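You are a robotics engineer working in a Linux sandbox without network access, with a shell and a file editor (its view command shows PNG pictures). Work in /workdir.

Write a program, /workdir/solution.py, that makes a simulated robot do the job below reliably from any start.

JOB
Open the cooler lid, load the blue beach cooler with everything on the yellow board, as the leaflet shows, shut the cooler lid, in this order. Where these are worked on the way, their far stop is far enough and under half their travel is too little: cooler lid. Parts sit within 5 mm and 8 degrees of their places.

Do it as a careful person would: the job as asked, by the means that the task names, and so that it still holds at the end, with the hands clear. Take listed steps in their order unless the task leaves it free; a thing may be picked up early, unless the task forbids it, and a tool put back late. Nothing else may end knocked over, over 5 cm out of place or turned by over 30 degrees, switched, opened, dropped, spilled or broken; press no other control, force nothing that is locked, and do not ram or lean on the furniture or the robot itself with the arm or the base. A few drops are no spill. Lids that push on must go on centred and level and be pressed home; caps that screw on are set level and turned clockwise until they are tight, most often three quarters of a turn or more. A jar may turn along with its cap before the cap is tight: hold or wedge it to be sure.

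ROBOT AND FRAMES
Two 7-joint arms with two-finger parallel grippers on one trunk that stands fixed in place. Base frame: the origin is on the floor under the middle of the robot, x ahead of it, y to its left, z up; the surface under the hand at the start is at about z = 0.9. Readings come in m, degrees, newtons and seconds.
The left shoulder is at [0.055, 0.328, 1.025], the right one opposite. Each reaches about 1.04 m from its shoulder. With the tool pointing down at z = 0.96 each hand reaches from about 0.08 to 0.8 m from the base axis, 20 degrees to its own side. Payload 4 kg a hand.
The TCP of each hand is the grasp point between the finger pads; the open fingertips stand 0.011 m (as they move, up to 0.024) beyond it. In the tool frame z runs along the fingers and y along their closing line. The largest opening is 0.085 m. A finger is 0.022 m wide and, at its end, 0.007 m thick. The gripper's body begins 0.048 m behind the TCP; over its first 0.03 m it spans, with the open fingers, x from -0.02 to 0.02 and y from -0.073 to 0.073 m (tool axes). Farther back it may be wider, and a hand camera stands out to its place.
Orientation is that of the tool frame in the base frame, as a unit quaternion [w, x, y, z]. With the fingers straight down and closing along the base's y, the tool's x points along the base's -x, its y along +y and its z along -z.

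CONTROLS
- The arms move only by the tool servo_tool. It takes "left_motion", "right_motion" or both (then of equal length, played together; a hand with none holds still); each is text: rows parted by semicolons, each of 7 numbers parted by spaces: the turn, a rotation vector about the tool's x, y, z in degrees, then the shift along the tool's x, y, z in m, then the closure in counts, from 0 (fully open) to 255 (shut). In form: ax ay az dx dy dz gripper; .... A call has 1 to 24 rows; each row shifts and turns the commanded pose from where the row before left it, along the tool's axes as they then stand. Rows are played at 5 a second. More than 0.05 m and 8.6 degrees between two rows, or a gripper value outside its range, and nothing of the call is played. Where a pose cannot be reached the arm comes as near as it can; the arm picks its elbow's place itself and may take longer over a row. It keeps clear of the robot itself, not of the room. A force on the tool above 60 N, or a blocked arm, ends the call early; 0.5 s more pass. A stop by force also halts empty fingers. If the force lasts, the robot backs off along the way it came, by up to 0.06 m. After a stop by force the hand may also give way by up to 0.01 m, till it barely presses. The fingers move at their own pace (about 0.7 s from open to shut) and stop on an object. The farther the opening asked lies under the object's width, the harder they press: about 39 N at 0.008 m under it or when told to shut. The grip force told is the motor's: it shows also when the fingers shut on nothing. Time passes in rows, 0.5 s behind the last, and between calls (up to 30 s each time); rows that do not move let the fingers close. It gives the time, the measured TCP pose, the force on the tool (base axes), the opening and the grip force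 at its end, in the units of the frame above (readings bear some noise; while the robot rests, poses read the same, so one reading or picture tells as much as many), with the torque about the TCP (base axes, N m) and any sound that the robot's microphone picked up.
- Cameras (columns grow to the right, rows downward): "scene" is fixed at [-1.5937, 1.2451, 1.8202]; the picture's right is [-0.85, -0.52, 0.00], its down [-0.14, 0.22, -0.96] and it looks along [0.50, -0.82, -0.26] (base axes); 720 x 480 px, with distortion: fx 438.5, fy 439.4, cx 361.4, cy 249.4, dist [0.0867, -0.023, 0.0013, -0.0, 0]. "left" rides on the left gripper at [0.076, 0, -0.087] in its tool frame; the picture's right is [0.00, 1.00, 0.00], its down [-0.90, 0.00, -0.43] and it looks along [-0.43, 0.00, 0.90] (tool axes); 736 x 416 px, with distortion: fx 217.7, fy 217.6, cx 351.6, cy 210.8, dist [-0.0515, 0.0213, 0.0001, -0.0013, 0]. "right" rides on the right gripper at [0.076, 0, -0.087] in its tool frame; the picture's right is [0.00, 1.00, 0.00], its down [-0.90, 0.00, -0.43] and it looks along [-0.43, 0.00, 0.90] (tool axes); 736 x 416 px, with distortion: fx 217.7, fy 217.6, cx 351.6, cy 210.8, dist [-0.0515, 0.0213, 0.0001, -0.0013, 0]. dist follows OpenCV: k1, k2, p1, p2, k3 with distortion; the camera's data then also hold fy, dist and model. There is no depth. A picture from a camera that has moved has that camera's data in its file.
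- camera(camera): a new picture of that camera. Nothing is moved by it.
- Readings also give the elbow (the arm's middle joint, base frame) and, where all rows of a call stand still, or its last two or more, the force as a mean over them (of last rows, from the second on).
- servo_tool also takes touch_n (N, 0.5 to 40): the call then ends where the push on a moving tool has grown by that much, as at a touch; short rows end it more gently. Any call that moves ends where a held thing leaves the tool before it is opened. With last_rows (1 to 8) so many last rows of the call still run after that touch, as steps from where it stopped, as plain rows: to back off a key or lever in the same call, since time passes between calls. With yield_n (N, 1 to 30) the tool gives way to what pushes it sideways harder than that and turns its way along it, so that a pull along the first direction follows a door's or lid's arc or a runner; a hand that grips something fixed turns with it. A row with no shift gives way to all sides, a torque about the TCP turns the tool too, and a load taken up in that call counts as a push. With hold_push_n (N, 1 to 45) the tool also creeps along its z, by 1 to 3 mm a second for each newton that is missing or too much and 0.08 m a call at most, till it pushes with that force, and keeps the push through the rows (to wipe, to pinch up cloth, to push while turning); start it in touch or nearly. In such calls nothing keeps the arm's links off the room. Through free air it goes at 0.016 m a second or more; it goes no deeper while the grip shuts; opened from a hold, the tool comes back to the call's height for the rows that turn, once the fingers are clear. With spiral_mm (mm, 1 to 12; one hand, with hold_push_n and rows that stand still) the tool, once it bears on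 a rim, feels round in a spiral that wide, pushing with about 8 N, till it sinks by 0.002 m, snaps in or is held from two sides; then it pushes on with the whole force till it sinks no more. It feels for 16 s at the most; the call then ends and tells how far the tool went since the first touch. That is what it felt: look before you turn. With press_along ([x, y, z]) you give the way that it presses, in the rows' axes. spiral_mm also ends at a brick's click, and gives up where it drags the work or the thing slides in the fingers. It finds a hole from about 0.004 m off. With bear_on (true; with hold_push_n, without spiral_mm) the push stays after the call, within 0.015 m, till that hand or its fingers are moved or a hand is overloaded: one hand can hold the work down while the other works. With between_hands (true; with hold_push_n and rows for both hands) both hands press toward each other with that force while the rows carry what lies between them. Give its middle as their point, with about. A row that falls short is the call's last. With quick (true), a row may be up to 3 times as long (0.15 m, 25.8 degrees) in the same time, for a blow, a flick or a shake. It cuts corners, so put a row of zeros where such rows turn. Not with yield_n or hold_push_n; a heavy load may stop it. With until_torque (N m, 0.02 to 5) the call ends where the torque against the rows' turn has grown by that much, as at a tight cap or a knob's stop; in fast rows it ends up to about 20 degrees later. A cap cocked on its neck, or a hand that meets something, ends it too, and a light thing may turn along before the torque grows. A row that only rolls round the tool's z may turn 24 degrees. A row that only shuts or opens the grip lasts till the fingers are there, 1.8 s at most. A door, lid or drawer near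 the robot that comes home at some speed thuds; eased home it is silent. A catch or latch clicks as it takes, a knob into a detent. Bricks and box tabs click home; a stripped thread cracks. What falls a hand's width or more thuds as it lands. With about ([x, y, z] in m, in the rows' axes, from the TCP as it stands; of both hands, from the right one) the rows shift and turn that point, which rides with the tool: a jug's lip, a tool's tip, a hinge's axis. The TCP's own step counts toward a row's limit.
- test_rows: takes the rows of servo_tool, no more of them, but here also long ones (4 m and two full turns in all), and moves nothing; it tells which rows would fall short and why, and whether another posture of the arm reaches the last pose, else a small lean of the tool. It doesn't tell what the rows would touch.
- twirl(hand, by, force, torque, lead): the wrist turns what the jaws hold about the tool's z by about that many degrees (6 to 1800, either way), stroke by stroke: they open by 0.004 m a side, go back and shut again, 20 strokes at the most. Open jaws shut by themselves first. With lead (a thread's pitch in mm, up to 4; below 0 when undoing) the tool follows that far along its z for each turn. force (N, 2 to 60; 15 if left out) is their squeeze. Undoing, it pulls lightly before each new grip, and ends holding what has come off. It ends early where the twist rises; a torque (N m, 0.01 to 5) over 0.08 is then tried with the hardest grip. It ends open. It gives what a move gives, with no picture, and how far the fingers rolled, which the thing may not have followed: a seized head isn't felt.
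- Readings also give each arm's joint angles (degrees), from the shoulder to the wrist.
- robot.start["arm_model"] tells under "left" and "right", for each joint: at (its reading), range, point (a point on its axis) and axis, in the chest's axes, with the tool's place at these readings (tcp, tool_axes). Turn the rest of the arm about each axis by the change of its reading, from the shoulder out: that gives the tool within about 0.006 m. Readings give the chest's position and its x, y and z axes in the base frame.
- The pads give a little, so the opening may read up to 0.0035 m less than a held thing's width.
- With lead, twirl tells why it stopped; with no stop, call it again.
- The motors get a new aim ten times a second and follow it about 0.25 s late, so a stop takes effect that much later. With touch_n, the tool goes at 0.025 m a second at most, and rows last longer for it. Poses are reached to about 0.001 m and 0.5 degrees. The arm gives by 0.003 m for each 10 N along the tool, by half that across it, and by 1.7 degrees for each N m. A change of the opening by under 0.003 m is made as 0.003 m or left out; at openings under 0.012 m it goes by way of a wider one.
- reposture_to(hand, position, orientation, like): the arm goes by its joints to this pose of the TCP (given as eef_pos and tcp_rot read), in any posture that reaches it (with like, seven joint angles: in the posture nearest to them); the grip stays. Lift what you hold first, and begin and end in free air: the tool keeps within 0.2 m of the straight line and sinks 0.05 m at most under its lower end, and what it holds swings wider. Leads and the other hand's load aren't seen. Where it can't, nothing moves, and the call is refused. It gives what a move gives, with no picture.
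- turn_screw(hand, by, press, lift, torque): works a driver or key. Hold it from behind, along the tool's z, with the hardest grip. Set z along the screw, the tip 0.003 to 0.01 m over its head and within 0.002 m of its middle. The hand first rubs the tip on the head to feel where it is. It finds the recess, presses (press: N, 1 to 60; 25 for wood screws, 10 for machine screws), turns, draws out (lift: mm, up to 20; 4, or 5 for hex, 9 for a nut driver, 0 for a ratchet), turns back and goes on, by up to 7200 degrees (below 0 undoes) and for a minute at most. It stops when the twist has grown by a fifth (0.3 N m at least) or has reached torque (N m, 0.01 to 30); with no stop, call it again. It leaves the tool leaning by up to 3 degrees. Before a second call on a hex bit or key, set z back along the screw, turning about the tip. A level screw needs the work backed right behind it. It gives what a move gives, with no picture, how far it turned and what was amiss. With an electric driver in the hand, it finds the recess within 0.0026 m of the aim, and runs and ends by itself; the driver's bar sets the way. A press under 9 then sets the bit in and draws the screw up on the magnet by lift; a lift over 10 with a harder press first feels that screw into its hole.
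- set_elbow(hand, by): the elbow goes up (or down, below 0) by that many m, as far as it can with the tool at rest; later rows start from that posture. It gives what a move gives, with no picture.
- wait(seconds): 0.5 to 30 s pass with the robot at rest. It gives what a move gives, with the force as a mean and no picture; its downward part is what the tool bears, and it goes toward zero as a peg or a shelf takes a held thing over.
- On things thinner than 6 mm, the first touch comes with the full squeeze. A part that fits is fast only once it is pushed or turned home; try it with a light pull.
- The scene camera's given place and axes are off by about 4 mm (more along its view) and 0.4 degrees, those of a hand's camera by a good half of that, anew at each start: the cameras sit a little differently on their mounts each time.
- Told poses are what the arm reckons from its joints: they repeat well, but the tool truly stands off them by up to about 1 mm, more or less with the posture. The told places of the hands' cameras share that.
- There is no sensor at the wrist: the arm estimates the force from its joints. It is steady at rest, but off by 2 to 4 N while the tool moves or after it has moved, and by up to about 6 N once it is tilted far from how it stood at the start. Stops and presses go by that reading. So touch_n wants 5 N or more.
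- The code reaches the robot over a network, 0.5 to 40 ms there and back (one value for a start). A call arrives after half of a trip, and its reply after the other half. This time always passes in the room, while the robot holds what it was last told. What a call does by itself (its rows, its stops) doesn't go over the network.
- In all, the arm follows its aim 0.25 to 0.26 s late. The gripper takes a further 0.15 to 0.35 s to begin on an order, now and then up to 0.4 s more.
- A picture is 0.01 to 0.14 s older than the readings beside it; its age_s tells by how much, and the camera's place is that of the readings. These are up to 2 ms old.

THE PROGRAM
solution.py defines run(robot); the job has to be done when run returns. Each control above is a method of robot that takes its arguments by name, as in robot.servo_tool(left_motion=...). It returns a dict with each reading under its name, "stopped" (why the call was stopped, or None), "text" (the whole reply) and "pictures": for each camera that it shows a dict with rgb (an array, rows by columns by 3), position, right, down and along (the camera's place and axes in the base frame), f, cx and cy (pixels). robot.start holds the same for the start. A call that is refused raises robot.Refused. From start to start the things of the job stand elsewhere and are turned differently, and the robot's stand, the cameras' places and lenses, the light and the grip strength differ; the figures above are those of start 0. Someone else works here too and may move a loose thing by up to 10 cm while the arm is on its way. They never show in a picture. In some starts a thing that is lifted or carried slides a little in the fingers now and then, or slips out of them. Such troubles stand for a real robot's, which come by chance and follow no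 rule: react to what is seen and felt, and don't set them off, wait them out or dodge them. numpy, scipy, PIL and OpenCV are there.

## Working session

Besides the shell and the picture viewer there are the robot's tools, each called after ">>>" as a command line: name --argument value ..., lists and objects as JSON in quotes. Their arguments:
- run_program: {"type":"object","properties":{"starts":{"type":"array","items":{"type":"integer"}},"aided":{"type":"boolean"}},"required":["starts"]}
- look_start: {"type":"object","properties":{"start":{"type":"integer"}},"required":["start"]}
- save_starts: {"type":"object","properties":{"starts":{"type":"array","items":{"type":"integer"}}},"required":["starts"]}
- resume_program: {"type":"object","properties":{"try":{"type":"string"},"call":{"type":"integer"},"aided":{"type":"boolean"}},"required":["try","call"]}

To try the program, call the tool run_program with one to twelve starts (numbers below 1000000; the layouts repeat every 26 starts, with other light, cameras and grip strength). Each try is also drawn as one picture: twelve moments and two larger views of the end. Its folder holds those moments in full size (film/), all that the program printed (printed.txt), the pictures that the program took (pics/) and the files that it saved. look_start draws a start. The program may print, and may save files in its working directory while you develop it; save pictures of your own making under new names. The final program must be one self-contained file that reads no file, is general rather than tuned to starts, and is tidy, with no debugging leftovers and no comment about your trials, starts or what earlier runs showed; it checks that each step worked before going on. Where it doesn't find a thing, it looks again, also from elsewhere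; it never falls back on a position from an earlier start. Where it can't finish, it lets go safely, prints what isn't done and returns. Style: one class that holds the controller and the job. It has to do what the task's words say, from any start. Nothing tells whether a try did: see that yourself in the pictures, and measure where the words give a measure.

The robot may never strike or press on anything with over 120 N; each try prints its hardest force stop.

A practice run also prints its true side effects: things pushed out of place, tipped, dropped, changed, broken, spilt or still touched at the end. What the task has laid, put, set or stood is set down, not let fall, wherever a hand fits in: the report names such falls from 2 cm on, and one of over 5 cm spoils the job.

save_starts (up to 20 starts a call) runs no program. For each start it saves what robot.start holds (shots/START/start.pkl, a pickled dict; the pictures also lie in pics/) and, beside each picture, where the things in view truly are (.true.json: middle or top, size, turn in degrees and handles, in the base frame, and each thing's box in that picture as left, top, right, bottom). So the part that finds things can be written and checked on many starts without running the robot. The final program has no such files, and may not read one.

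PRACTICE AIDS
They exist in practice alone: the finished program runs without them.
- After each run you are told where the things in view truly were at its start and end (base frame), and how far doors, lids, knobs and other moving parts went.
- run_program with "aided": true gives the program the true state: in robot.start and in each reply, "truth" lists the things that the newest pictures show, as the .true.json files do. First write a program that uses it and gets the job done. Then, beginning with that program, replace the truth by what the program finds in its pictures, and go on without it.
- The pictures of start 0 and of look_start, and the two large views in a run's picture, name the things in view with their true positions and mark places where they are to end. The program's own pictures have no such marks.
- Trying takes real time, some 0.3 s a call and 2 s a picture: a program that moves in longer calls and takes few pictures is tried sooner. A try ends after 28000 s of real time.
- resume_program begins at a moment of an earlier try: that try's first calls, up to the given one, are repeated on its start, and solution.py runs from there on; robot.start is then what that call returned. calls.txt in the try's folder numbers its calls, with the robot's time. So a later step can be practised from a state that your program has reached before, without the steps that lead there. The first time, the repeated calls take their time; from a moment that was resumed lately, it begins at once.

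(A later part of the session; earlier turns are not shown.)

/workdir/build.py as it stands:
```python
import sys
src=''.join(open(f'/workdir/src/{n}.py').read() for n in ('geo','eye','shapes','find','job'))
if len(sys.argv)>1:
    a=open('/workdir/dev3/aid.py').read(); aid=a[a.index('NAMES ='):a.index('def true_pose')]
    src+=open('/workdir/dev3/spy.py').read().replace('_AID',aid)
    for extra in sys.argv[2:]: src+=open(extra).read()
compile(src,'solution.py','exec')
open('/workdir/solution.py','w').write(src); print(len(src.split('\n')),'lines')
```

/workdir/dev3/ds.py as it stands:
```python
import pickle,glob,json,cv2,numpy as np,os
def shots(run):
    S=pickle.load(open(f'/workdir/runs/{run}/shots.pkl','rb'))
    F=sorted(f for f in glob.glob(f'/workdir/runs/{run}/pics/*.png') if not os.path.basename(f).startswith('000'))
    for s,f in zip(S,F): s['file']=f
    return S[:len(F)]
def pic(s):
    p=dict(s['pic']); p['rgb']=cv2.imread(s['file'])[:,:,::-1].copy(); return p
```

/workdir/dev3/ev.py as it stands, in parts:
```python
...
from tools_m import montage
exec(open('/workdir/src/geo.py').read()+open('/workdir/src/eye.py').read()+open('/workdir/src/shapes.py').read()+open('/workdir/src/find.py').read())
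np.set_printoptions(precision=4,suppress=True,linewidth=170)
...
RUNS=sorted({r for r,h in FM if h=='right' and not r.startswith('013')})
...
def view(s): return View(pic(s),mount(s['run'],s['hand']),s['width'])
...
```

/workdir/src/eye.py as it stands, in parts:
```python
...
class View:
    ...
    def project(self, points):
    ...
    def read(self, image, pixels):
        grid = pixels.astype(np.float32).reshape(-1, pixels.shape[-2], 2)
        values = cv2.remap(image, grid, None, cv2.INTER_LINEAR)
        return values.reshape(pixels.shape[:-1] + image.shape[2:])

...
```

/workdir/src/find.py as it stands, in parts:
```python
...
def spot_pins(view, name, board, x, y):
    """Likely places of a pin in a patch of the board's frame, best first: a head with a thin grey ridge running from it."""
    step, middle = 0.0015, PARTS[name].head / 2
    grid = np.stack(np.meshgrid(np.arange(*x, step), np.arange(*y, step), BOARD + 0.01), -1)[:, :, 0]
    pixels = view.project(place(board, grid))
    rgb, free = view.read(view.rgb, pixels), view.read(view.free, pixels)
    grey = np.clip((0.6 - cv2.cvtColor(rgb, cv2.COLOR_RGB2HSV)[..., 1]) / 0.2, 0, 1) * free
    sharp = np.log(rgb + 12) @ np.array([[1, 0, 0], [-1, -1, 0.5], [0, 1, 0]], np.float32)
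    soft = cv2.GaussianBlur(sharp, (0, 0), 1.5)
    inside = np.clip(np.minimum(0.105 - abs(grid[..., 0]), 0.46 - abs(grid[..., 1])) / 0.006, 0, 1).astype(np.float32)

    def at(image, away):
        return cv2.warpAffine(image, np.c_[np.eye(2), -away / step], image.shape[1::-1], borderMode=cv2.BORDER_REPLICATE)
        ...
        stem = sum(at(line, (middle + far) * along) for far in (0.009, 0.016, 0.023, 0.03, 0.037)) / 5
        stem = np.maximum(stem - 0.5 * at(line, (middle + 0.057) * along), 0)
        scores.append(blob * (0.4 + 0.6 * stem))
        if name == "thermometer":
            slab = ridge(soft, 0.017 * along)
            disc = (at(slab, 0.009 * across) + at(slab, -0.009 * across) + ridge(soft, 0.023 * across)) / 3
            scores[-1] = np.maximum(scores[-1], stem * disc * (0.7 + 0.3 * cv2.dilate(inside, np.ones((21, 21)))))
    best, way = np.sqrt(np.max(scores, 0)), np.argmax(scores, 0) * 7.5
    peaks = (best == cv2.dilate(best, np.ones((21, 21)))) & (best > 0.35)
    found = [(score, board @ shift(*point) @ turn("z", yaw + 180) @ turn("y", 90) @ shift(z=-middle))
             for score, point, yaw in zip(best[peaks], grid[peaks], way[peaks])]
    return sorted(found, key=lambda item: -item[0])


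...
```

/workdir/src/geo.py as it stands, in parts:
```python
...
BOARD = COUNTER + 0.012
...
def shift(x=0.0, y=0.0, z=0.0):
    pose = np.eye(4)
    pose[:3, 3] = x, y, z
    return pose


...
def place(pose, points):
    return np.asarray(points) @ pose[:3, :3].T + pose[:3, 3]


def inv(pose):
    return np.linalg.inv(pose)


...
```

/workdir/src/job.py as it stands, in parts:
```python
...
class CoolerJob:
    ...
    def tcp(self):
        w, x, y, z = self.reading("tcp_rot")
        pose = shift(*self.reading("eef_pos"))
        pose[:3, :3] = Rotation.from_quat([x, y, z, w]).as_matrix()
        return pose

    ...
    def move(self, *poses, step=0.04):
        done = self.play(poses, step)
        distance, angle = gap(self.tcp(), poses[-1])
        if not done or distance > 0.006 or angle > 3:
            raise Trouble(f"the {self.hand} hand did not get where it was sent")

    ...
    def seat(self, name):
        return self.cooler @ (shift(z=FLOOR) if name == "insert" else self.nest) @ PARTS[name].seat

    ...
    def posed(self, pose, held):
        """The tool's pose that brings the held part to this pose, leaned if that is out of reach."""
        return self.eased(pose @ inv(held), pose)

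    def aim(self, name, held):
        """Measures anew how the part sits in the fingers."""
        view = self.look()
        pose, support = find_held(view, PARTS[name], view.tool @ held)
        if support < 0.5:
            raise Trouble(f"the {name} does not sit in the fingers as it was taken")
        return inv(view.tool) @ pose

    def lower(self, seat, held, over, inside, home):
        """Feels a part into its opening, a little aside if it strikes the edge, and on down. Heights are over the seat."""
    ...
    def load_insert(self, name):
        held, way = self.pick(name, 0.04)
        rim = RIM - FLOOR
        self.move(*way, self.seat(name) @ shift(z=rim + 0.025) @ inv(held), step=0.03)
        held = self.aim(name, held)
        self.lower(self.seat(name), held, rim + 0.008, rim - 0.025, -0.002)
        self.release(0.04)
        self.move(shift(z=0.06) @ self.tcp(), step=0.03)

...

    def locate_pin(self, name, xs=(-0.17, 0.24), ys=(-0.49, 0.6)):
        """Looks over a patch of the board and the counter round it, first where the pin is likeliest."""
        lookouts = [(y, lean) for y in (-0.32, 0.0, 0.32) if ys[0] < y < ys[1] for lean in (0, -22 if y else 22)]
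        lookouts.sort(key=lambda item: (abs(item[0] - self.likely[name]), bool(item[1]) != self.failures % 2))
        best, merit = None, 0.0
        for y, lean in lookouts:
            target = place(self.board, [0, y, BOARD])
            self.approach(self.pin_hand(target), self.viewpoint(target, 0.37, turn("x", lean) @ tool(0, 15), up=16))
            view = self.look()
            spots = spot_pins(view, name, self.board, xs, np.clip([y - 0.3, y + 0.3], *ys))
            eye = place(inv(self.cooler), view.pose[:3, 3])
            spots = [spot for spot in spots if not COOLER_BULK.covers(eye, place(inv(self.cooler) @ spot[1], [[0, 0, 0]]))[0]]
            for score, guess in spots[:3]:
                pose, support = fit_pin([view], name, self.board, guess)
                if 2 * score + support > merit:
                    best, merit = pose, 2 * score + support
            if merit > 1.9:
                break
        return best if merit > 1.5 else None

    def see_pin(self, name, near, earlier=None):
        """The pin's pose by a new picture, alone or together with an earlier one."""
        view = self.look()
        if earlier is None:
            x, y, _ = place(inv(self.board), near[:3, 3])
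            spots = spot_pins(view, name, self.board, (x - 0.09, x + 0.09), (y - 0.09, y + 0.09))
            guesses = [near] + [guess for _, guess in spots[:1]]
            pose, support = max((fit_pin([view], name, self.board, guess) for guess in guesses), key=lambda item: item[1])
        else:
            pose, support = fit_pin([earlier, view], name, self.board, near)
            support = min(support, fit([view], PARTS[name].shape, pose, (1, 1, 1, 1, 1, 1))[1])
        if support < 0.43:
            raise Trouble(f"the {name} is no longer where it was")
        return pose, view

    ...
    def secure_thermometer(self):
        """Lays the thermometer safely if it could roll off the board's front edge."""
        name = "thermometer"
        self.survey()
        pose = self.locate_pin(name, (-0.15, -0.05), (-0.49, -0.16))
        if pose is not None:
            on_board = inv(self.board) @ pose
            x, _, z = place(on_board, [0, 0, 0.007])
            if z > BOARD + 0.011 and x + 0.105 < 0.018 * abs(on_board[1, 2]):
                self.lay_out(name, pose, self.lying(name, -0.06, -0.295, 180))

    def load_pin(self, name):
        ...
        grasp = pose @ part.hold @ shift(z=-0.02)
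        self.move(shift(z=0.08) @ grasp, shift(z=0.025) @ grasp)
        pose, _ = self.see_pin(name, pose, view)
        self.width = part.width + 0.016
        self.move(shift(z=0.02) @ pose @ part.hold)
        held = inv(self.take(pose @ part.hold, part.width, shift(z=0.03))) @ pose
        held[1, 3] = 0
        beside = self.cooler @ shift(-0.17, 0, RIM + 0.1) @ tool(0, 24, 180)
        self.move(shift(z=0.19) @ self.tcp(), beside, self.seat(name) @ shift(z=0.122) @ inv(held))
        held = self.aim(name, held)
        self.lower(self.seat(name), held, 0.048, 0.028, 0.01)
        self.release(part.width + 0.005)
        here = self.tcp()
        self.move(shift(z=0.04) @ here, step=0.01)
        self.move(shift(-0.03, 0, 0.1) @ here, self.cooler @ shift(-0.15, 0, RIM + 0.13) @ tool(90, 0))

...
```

View /workdir/v/a.png

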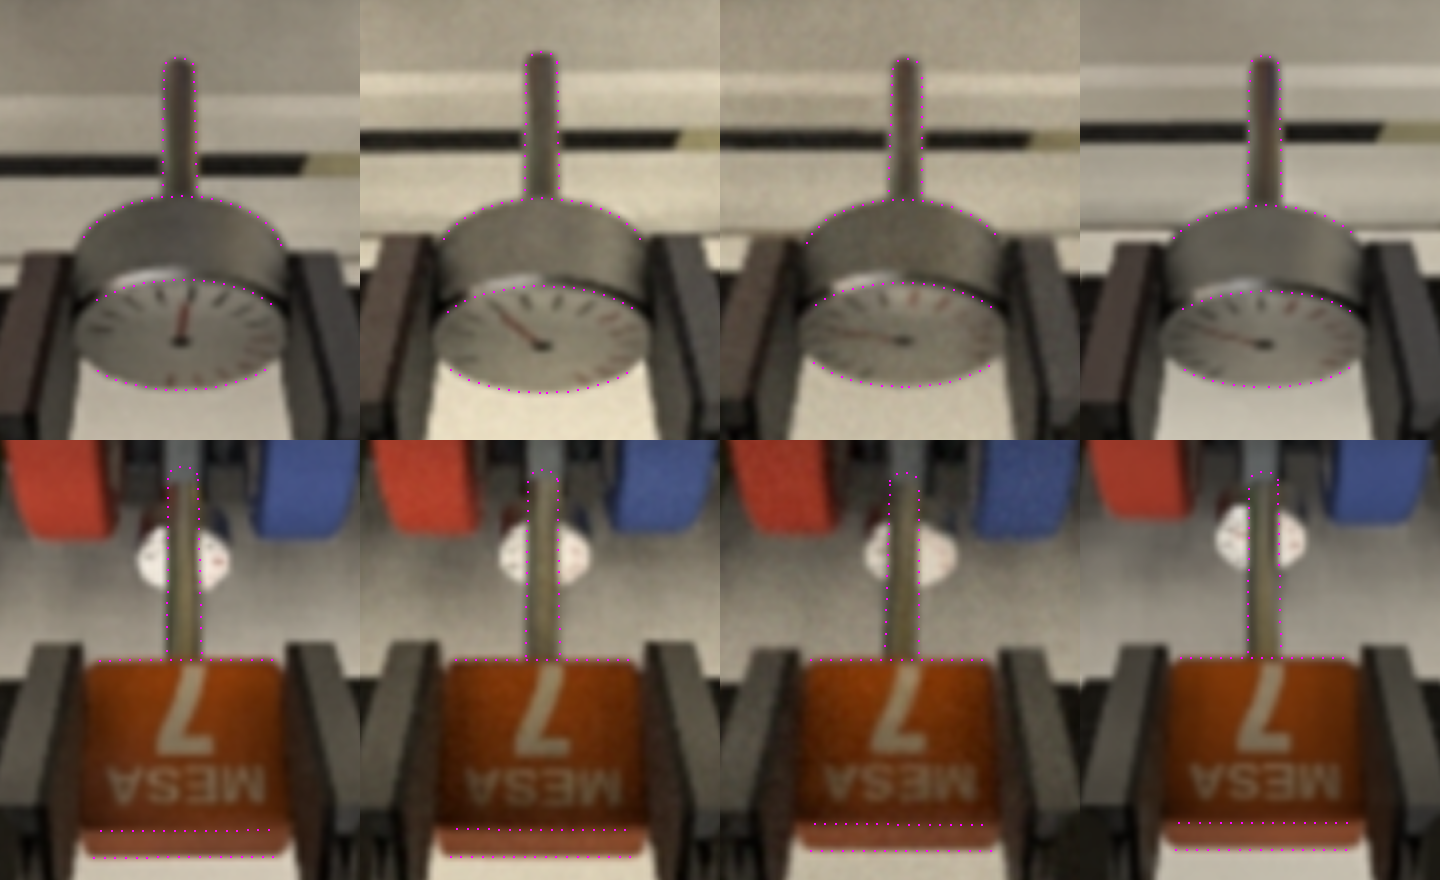

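```bash
cd /workdir && python3 - <<'E'
exec(open('/workdir/dev3/ev.py').read())
for run in ['020_start0','021_start0','021_start1','021_start2','021_start16']+RUNS:
    S=shots(run); out=[]
    for s in S[:5]+S[-3:]:
        t=[t for t in s['truth'] if t['name']=='cooler lid']; c=s.get('cooler')
        out.append((t[0]['pivot'][:3] if t else None))
    print(run,out[0],out[4],out[-3],out[-1], None if S[3].get('cooler') is None else S[3]['cooler'][:3,3])
E
sed -n 10,18p runs/021_start16/log.txt | cut -c1-170; grep -n "STEP shut" -A30 runs/021_start16/log.txt | cut -c1-190
```

```text
020_start0 [0.712, -0.255, 1.066] [0.717, -0.257, 1.066] [0.717, -0.257, 1.066] [0.717, -0.257, 1.066] [ 0.6114 -0.2571  0.0005]
021_start0 [0.712, -0.255, 1.066] [0.718, -0.255, 1.066] [0.718, -0.255, 1.066] [0.715, -0.255, 1.066] [ 0.6106 -0.2566  0.0009]
021_start1 [0.712, -0.205, 1.066] [0.713, -0.206, 1.066] [0.713, -0.206, 1.066] [0.714, -0.207, 1.066] [ 0.604  -0.2052 -0.0021]
021_start2 [0.712, -0.105, 1.066] [0.729, -0.103, 1.066] [0.729, -0.103, 1.066] [0.725, -0.104, 1.066] [ 0.6065 -0.1052  0.0014]
021_start16 [0.712, -0.205, 1.066] [0.732, -0.205, 1.066] [0.732, -0.205, 1.066] [0.729, -0.204, 1.066] [ 0.6059 -0.2045  0.0004]
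017_start0 [0.712, -0.255, 1.066] [0.713, -0.254, 1.066] [0.713, -0.254, 1.066] [0.713, -0.254, 1.066] None
017_start3 [0.812, -0.255, 1.066] [0.814, -0.255, 1.066] [0.814, -0.255, 1.066] [0.814, -0.255, 1.066] None
017_start6 [0.712, -0.205, 1.066] [0.725, -0.203, 1.066] [0.725, -0.203, 1.066] [0.725, -0.203, 1.066] None
017_start7 [0.712, -0.055, 1.066] [0.721, -0.053, 1.066] [0.721, -0.053, 1.066] [0.721, -0.053, 1.066] None
018_start10 [0.712, -0.205, 1.066] [0.713, -0.203, 1.066] [0.713, -0.203, 1.066] [0.707, -0.203, 1.066] None
018_start11 [0.712, -0.105, 1.066] [0.717, -0.105, 1.066] [0.717, -0.105, 1.066] [0.713, -0.103, 1.066] None
018_start12 [0.762, -0.155, 1.066] [0.762, -0.155, 1.066] [0.762, -0.155, 1.066] [0.758, -0.156, 1.066] None
018_start13 [0.712, -0.105, 1.066] [0.714, -0.102, 1.066] [0.714, -0.102, 1.066] [0.709, -0.102, 1.066] None
018_start15 [0.712, -0.205, 1.066] [0.714, -0.209, 1.066] [0.714, -0.209, 1.066] [0.708, -0.211, 1.066] None
018_start2 [0.712, -0.105, 1.066] [0.713, -0.103, 1.066] [0.713, -0.103, 1.066] [0.713, -0.103, 1.066] None
018_start4 [0.762, -0.205, 1.066] [0.771, -0.205, 1.066] [0.771, -0.205, 1.066] [0.771, -0.205, 1.066] None
018_start5 [0.762, -0.055, 1.066] [0.773, -0.056, 1.066] [0.773, -0.056, 1.066] [0.773, -0.056, 1.066] None
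018_start8 [0.762, -0.205, 1.066] [0.762, -0.206, 1.066] [0.762, -0.206, 1.066] [0.762, -0.206, 1.066] None
018_start9 [0.812, -0.255, 1.066] [0.813, -0.254, 1.066] [0.813, -0.254, 1.066] [0.809, -0.254, 1.066] None
  26.1   LOOK 2 open the lid take_lid<open_lid
  26.9 move take_lid r [ 0.459 -0.205  1.103] e [-0.4  0.3 -0.3] F [1.7, 0.1, 0.5] w 0.0851 J [-20 -16 -44 127  32  20 -54] 
  28.8 feel take_lid r [ 0.482 -0.205  1.084] e [ 0.8 -0.1  0.5] F [1.5, -0.1, -0.4] w 0.0851 J [-37 -12 -58 128  42  14 -62] 
  29.7 grip take_lid r [ 0.483 -0.205  1.085] e [-0.2 -0.2  0. ] F [1.5, -1.0, 0.5] w 0.0799 J [-37 -12 -58 128  42  14 -62] 
  38.7 open_lid insist r [ 0.78  -0.204  1.281] e [-1.5 -0.6  4.8] F [1.2, -0.6, 3.3] w 0.0799 J [-12  31 -54  59  60  54 -42] 
  41.2 grip leave_lid r [ 0.779 -0.205  1.286] e [ 1.   0.2 -1.1] F [2.4, 0.8, -0.7] w 0.0851 J [-11  31 -54  58  59  55 -41] 
  42.5 move leave_lid r [ 0.73  -0.205  1.318] e [-0.2 -0.2 -4. ] F [3.2, 0.0, -0.5] w 0.0851 J [-15  24 -56  62  55  56 -41] 
  45.4 move travel r [ 0.406 -0.205  1.205] e [ 0.5  0.5 -0.1] F [3.1, 1.1, -1.1] w 0.0851 J [-14 -34 -32 123   9  27 -30] 
  45.4   LOOK 3 open the lid lid_angle<lid_angle
312: 439.1 STEP shut the lid
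313- 441.4 unwind limber r [ 0.35 -0.28  1.26] e [-0.6  0.9  0.7] F [1.9, 0.2, 0.0] w 0.0851 J [143  23 160  87 -15  90  13] 
314- 451.8 move travel r [ 0.426 -0.202  1.206] e [-0.1  0.3  0.7] F [2.3, -0.2, -0.1] w 0.0851 J [-13 -30 -34 122  17  26 -38] 
315- 451.8   LOOK 51 shut the lid lid_angle<lid_angle
316- 451.8      lid 106
317- 454.9 move take_lid r [ 0.764 -0.203  1.308] e [-0.4 -0.5 -0.5] F [1.8, 0.8, -0.4] w 0.0851 J [ -9  28 -50  55  54  57 -38] 
318- 455.8 move take_lid r [ 0.78  -0.203  1.296] e [-0.5 -0.2 -0.3] F [2.2, -0.1, -0.3] w 0.0851 J [ -7  31 -49  53  54  58 -37] 
319- 457.8 feel take_lid r [ 0.805 -0.204  1.28 ] e [ 0.6 -0.1  1.2] F [2.2, 0.1, 0.2] w 0.0851 J [ -6  34 -48  51  56  56 -37] 
320- 459.1 grip take_lid r [ 0.806 -0.204  1.281] e [-0.2 -1.3  0.7] F [2.1, -1.7, 2.1] w 0.0799 J [ -6  34 -48  51  56  56 -37] 
321- 466.8 shut_lid insist r [ 0.504 -0.202  1.12 ] e [ 1.5 -0.9 -0.4] F [7.2, 3.3, -1.5] w 0.0799 J [-25  -9 -50 123  55  20 -73] 
322- 467.7 shut_lid insist r [ 0.503 -0.202  1.112] e [ 0.2 -1.3 -0.5] F [8.6, -0.1, -2.6] w 0.0799 J [-23  -8 -49 123  52  21 -71] 
323- 468.6 shut_lid insist r [ 0.502 -0.202  1.108] e [ 0.3 -1.2 -0.3] F [6.5, -2.6, -1.0] w 0.0799 J [-24  -8 -50 124  54  20 -73] 
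324- 469.3 shut_lid insist r [ 0.502 -0.202  1.104] e [ 0.2 -1.1  0.3] F [8.7, -1.4, -1.0] w 0.0799 J [-26  -8 -51 124  56  20 -75] 
325- 470.0 shut_lid insist r [ 0.501 -0.202  1.101] e [-0.2 -0.8 -0.1] F [9.8, -3.1, -1.3] w 0.0799 J [-26  -8 -52 124  56  20 -76] 
326- 470.7 shut_lid insist r [ 0.501 -0.202  1.097] e [-0.3 -0.6 -0.1] F [7.4, -4.3, -1.6] w 0.0799 J [-27  -7 -53 125  59  20 -78] 
327- 471.6 shut_lid insist r [ 0.5   -0.202  1.093] e [-0.5 -0.3 -0.7] F [4.2, -5.4, -1.2] w 0.0799 J [-27  -6 -54 125  59  21 -78] 
328- 472.3 shut_lid insist r [ 0.5   -0.202  1.089] e [-0.6 -0.1  0.4] F [7.4, -5.1, -2.2] w 0.0799 J [-27  -6 -54 125  59  22 -79]  heard: click
329- 474.6 grip leave_lid r [ 0.5   -0.202  1.089] e [ 0.9  0.5 -0.5] F [2.3, 0.4, -0.1] w 0.0851 J [-26  -6 -52 125  58  20 -77] 
330- 475.7 move leave_lid r [ 0.453 -0.202  1.126] e [-1.2  5.6 -0.7] F [2.5, 0.9, -1.0] w 0.0851 J [ -8 -16 -36 124  34  26 -55] 
331- 477.0 move travel r [ 0.423 -0.201  1.206] e [ 0.  -0.7  0.4] F [1.9, 0.4, -0.2] w 0.0851 J [ -4 -27 -30 122  30  30 -50] 
332- 477.0   LOOK 52 shut the lid lid_angle<lid_angle
333- 477.0      lid 0
334- 479.1 unwind park r [ 0.35 -0.35  1.26] e [-0.1  0.5  0.3] F [2.3, 0.3, -0.1] w 0.0851 J [ 22 -45   6 119  26  46 -24] 
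```

```bash
cd /workdir && python3 - <<'E'
p='src/job.py'; s=open(p).read()
def rep(a,b):
    global s
    assert s.count(a)==1,(s.count(a),a)
    s=s.replace(a,b)
rep('''        self.move(shift(z=0.19) @ self.tcp(), beside, self.seat(name) @ shift(z=0.122) @ inv(held))
''','''        before_wall = self.seat("thermometer") @ shift(z=0.122) @ inv(held)
        self.move(shift(z=0.19) @ self.tcp(), beside, before_wall)
''')
rep('''        held = self.aim(name, held)
        self.lower(self.seat(name), held, 0.048''','''        held = self.aim(name, held)
        self.move(self.posed(self.seat(name) @ shift(z=0.1), held))
        self.lower(self.seat(name), held, 0.048''')
rep("(-0.15, -0.05), (-0.49, -0.16)","(-0.13, -0.07), (-0.49, -0.14)")
rep("xs=(-0.17, 0.24), ys=(-0.49, 0.6)","xs=(-0.15, 0.22), ys=(-0.49, 0.58)")
rep("np.clip([y - 0.3, y + 0.3], *ys)","np.clip([y - 0.26, y + 0.26], *ys)")
rep("(x - 0.09, x + 0.09), (y - 0.09, y + 0.09)","(x - 0.06, x + 0.06), (y - 0.06, y + 0.06)")
open(p,'w').write(s)
p='src/find.py'; s=open(p).read()
rep('''    grid = np.stack(np.meshgrid(np.arange(*x, step), np.arange(*y, step), BOARD + 0.01), -1)[:, :, 0]
    pixels = view.project(place(board, grid))''','''    spans = [np.arange(low - 0.06, high + 0.06, step) for low, high in (x, y)]
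    grid = np.stack(np.meshgrid(*spans, BOARD + 0.01), -1)[:, :, 0]
    pixels = view.project(place(board, grid))''')
rep('''    peaks = (best == cv2.dilate(best, np.ones((21, 21)))) & (best > 0.35)
''','''    peaks = (best == cv2.dilate(best, np.ones((21, 21)))) & (best > 0.35)
    peaks &= (abs(grid[..., :2] - [np.mean(x), np.mean(y)]) < [np.ptp(x) / 2, np.ptp(y) / 2]).all(2)
''')
open(p,'w').write(s)
E
python3 build.py spy
```

```text
1231 lines
```

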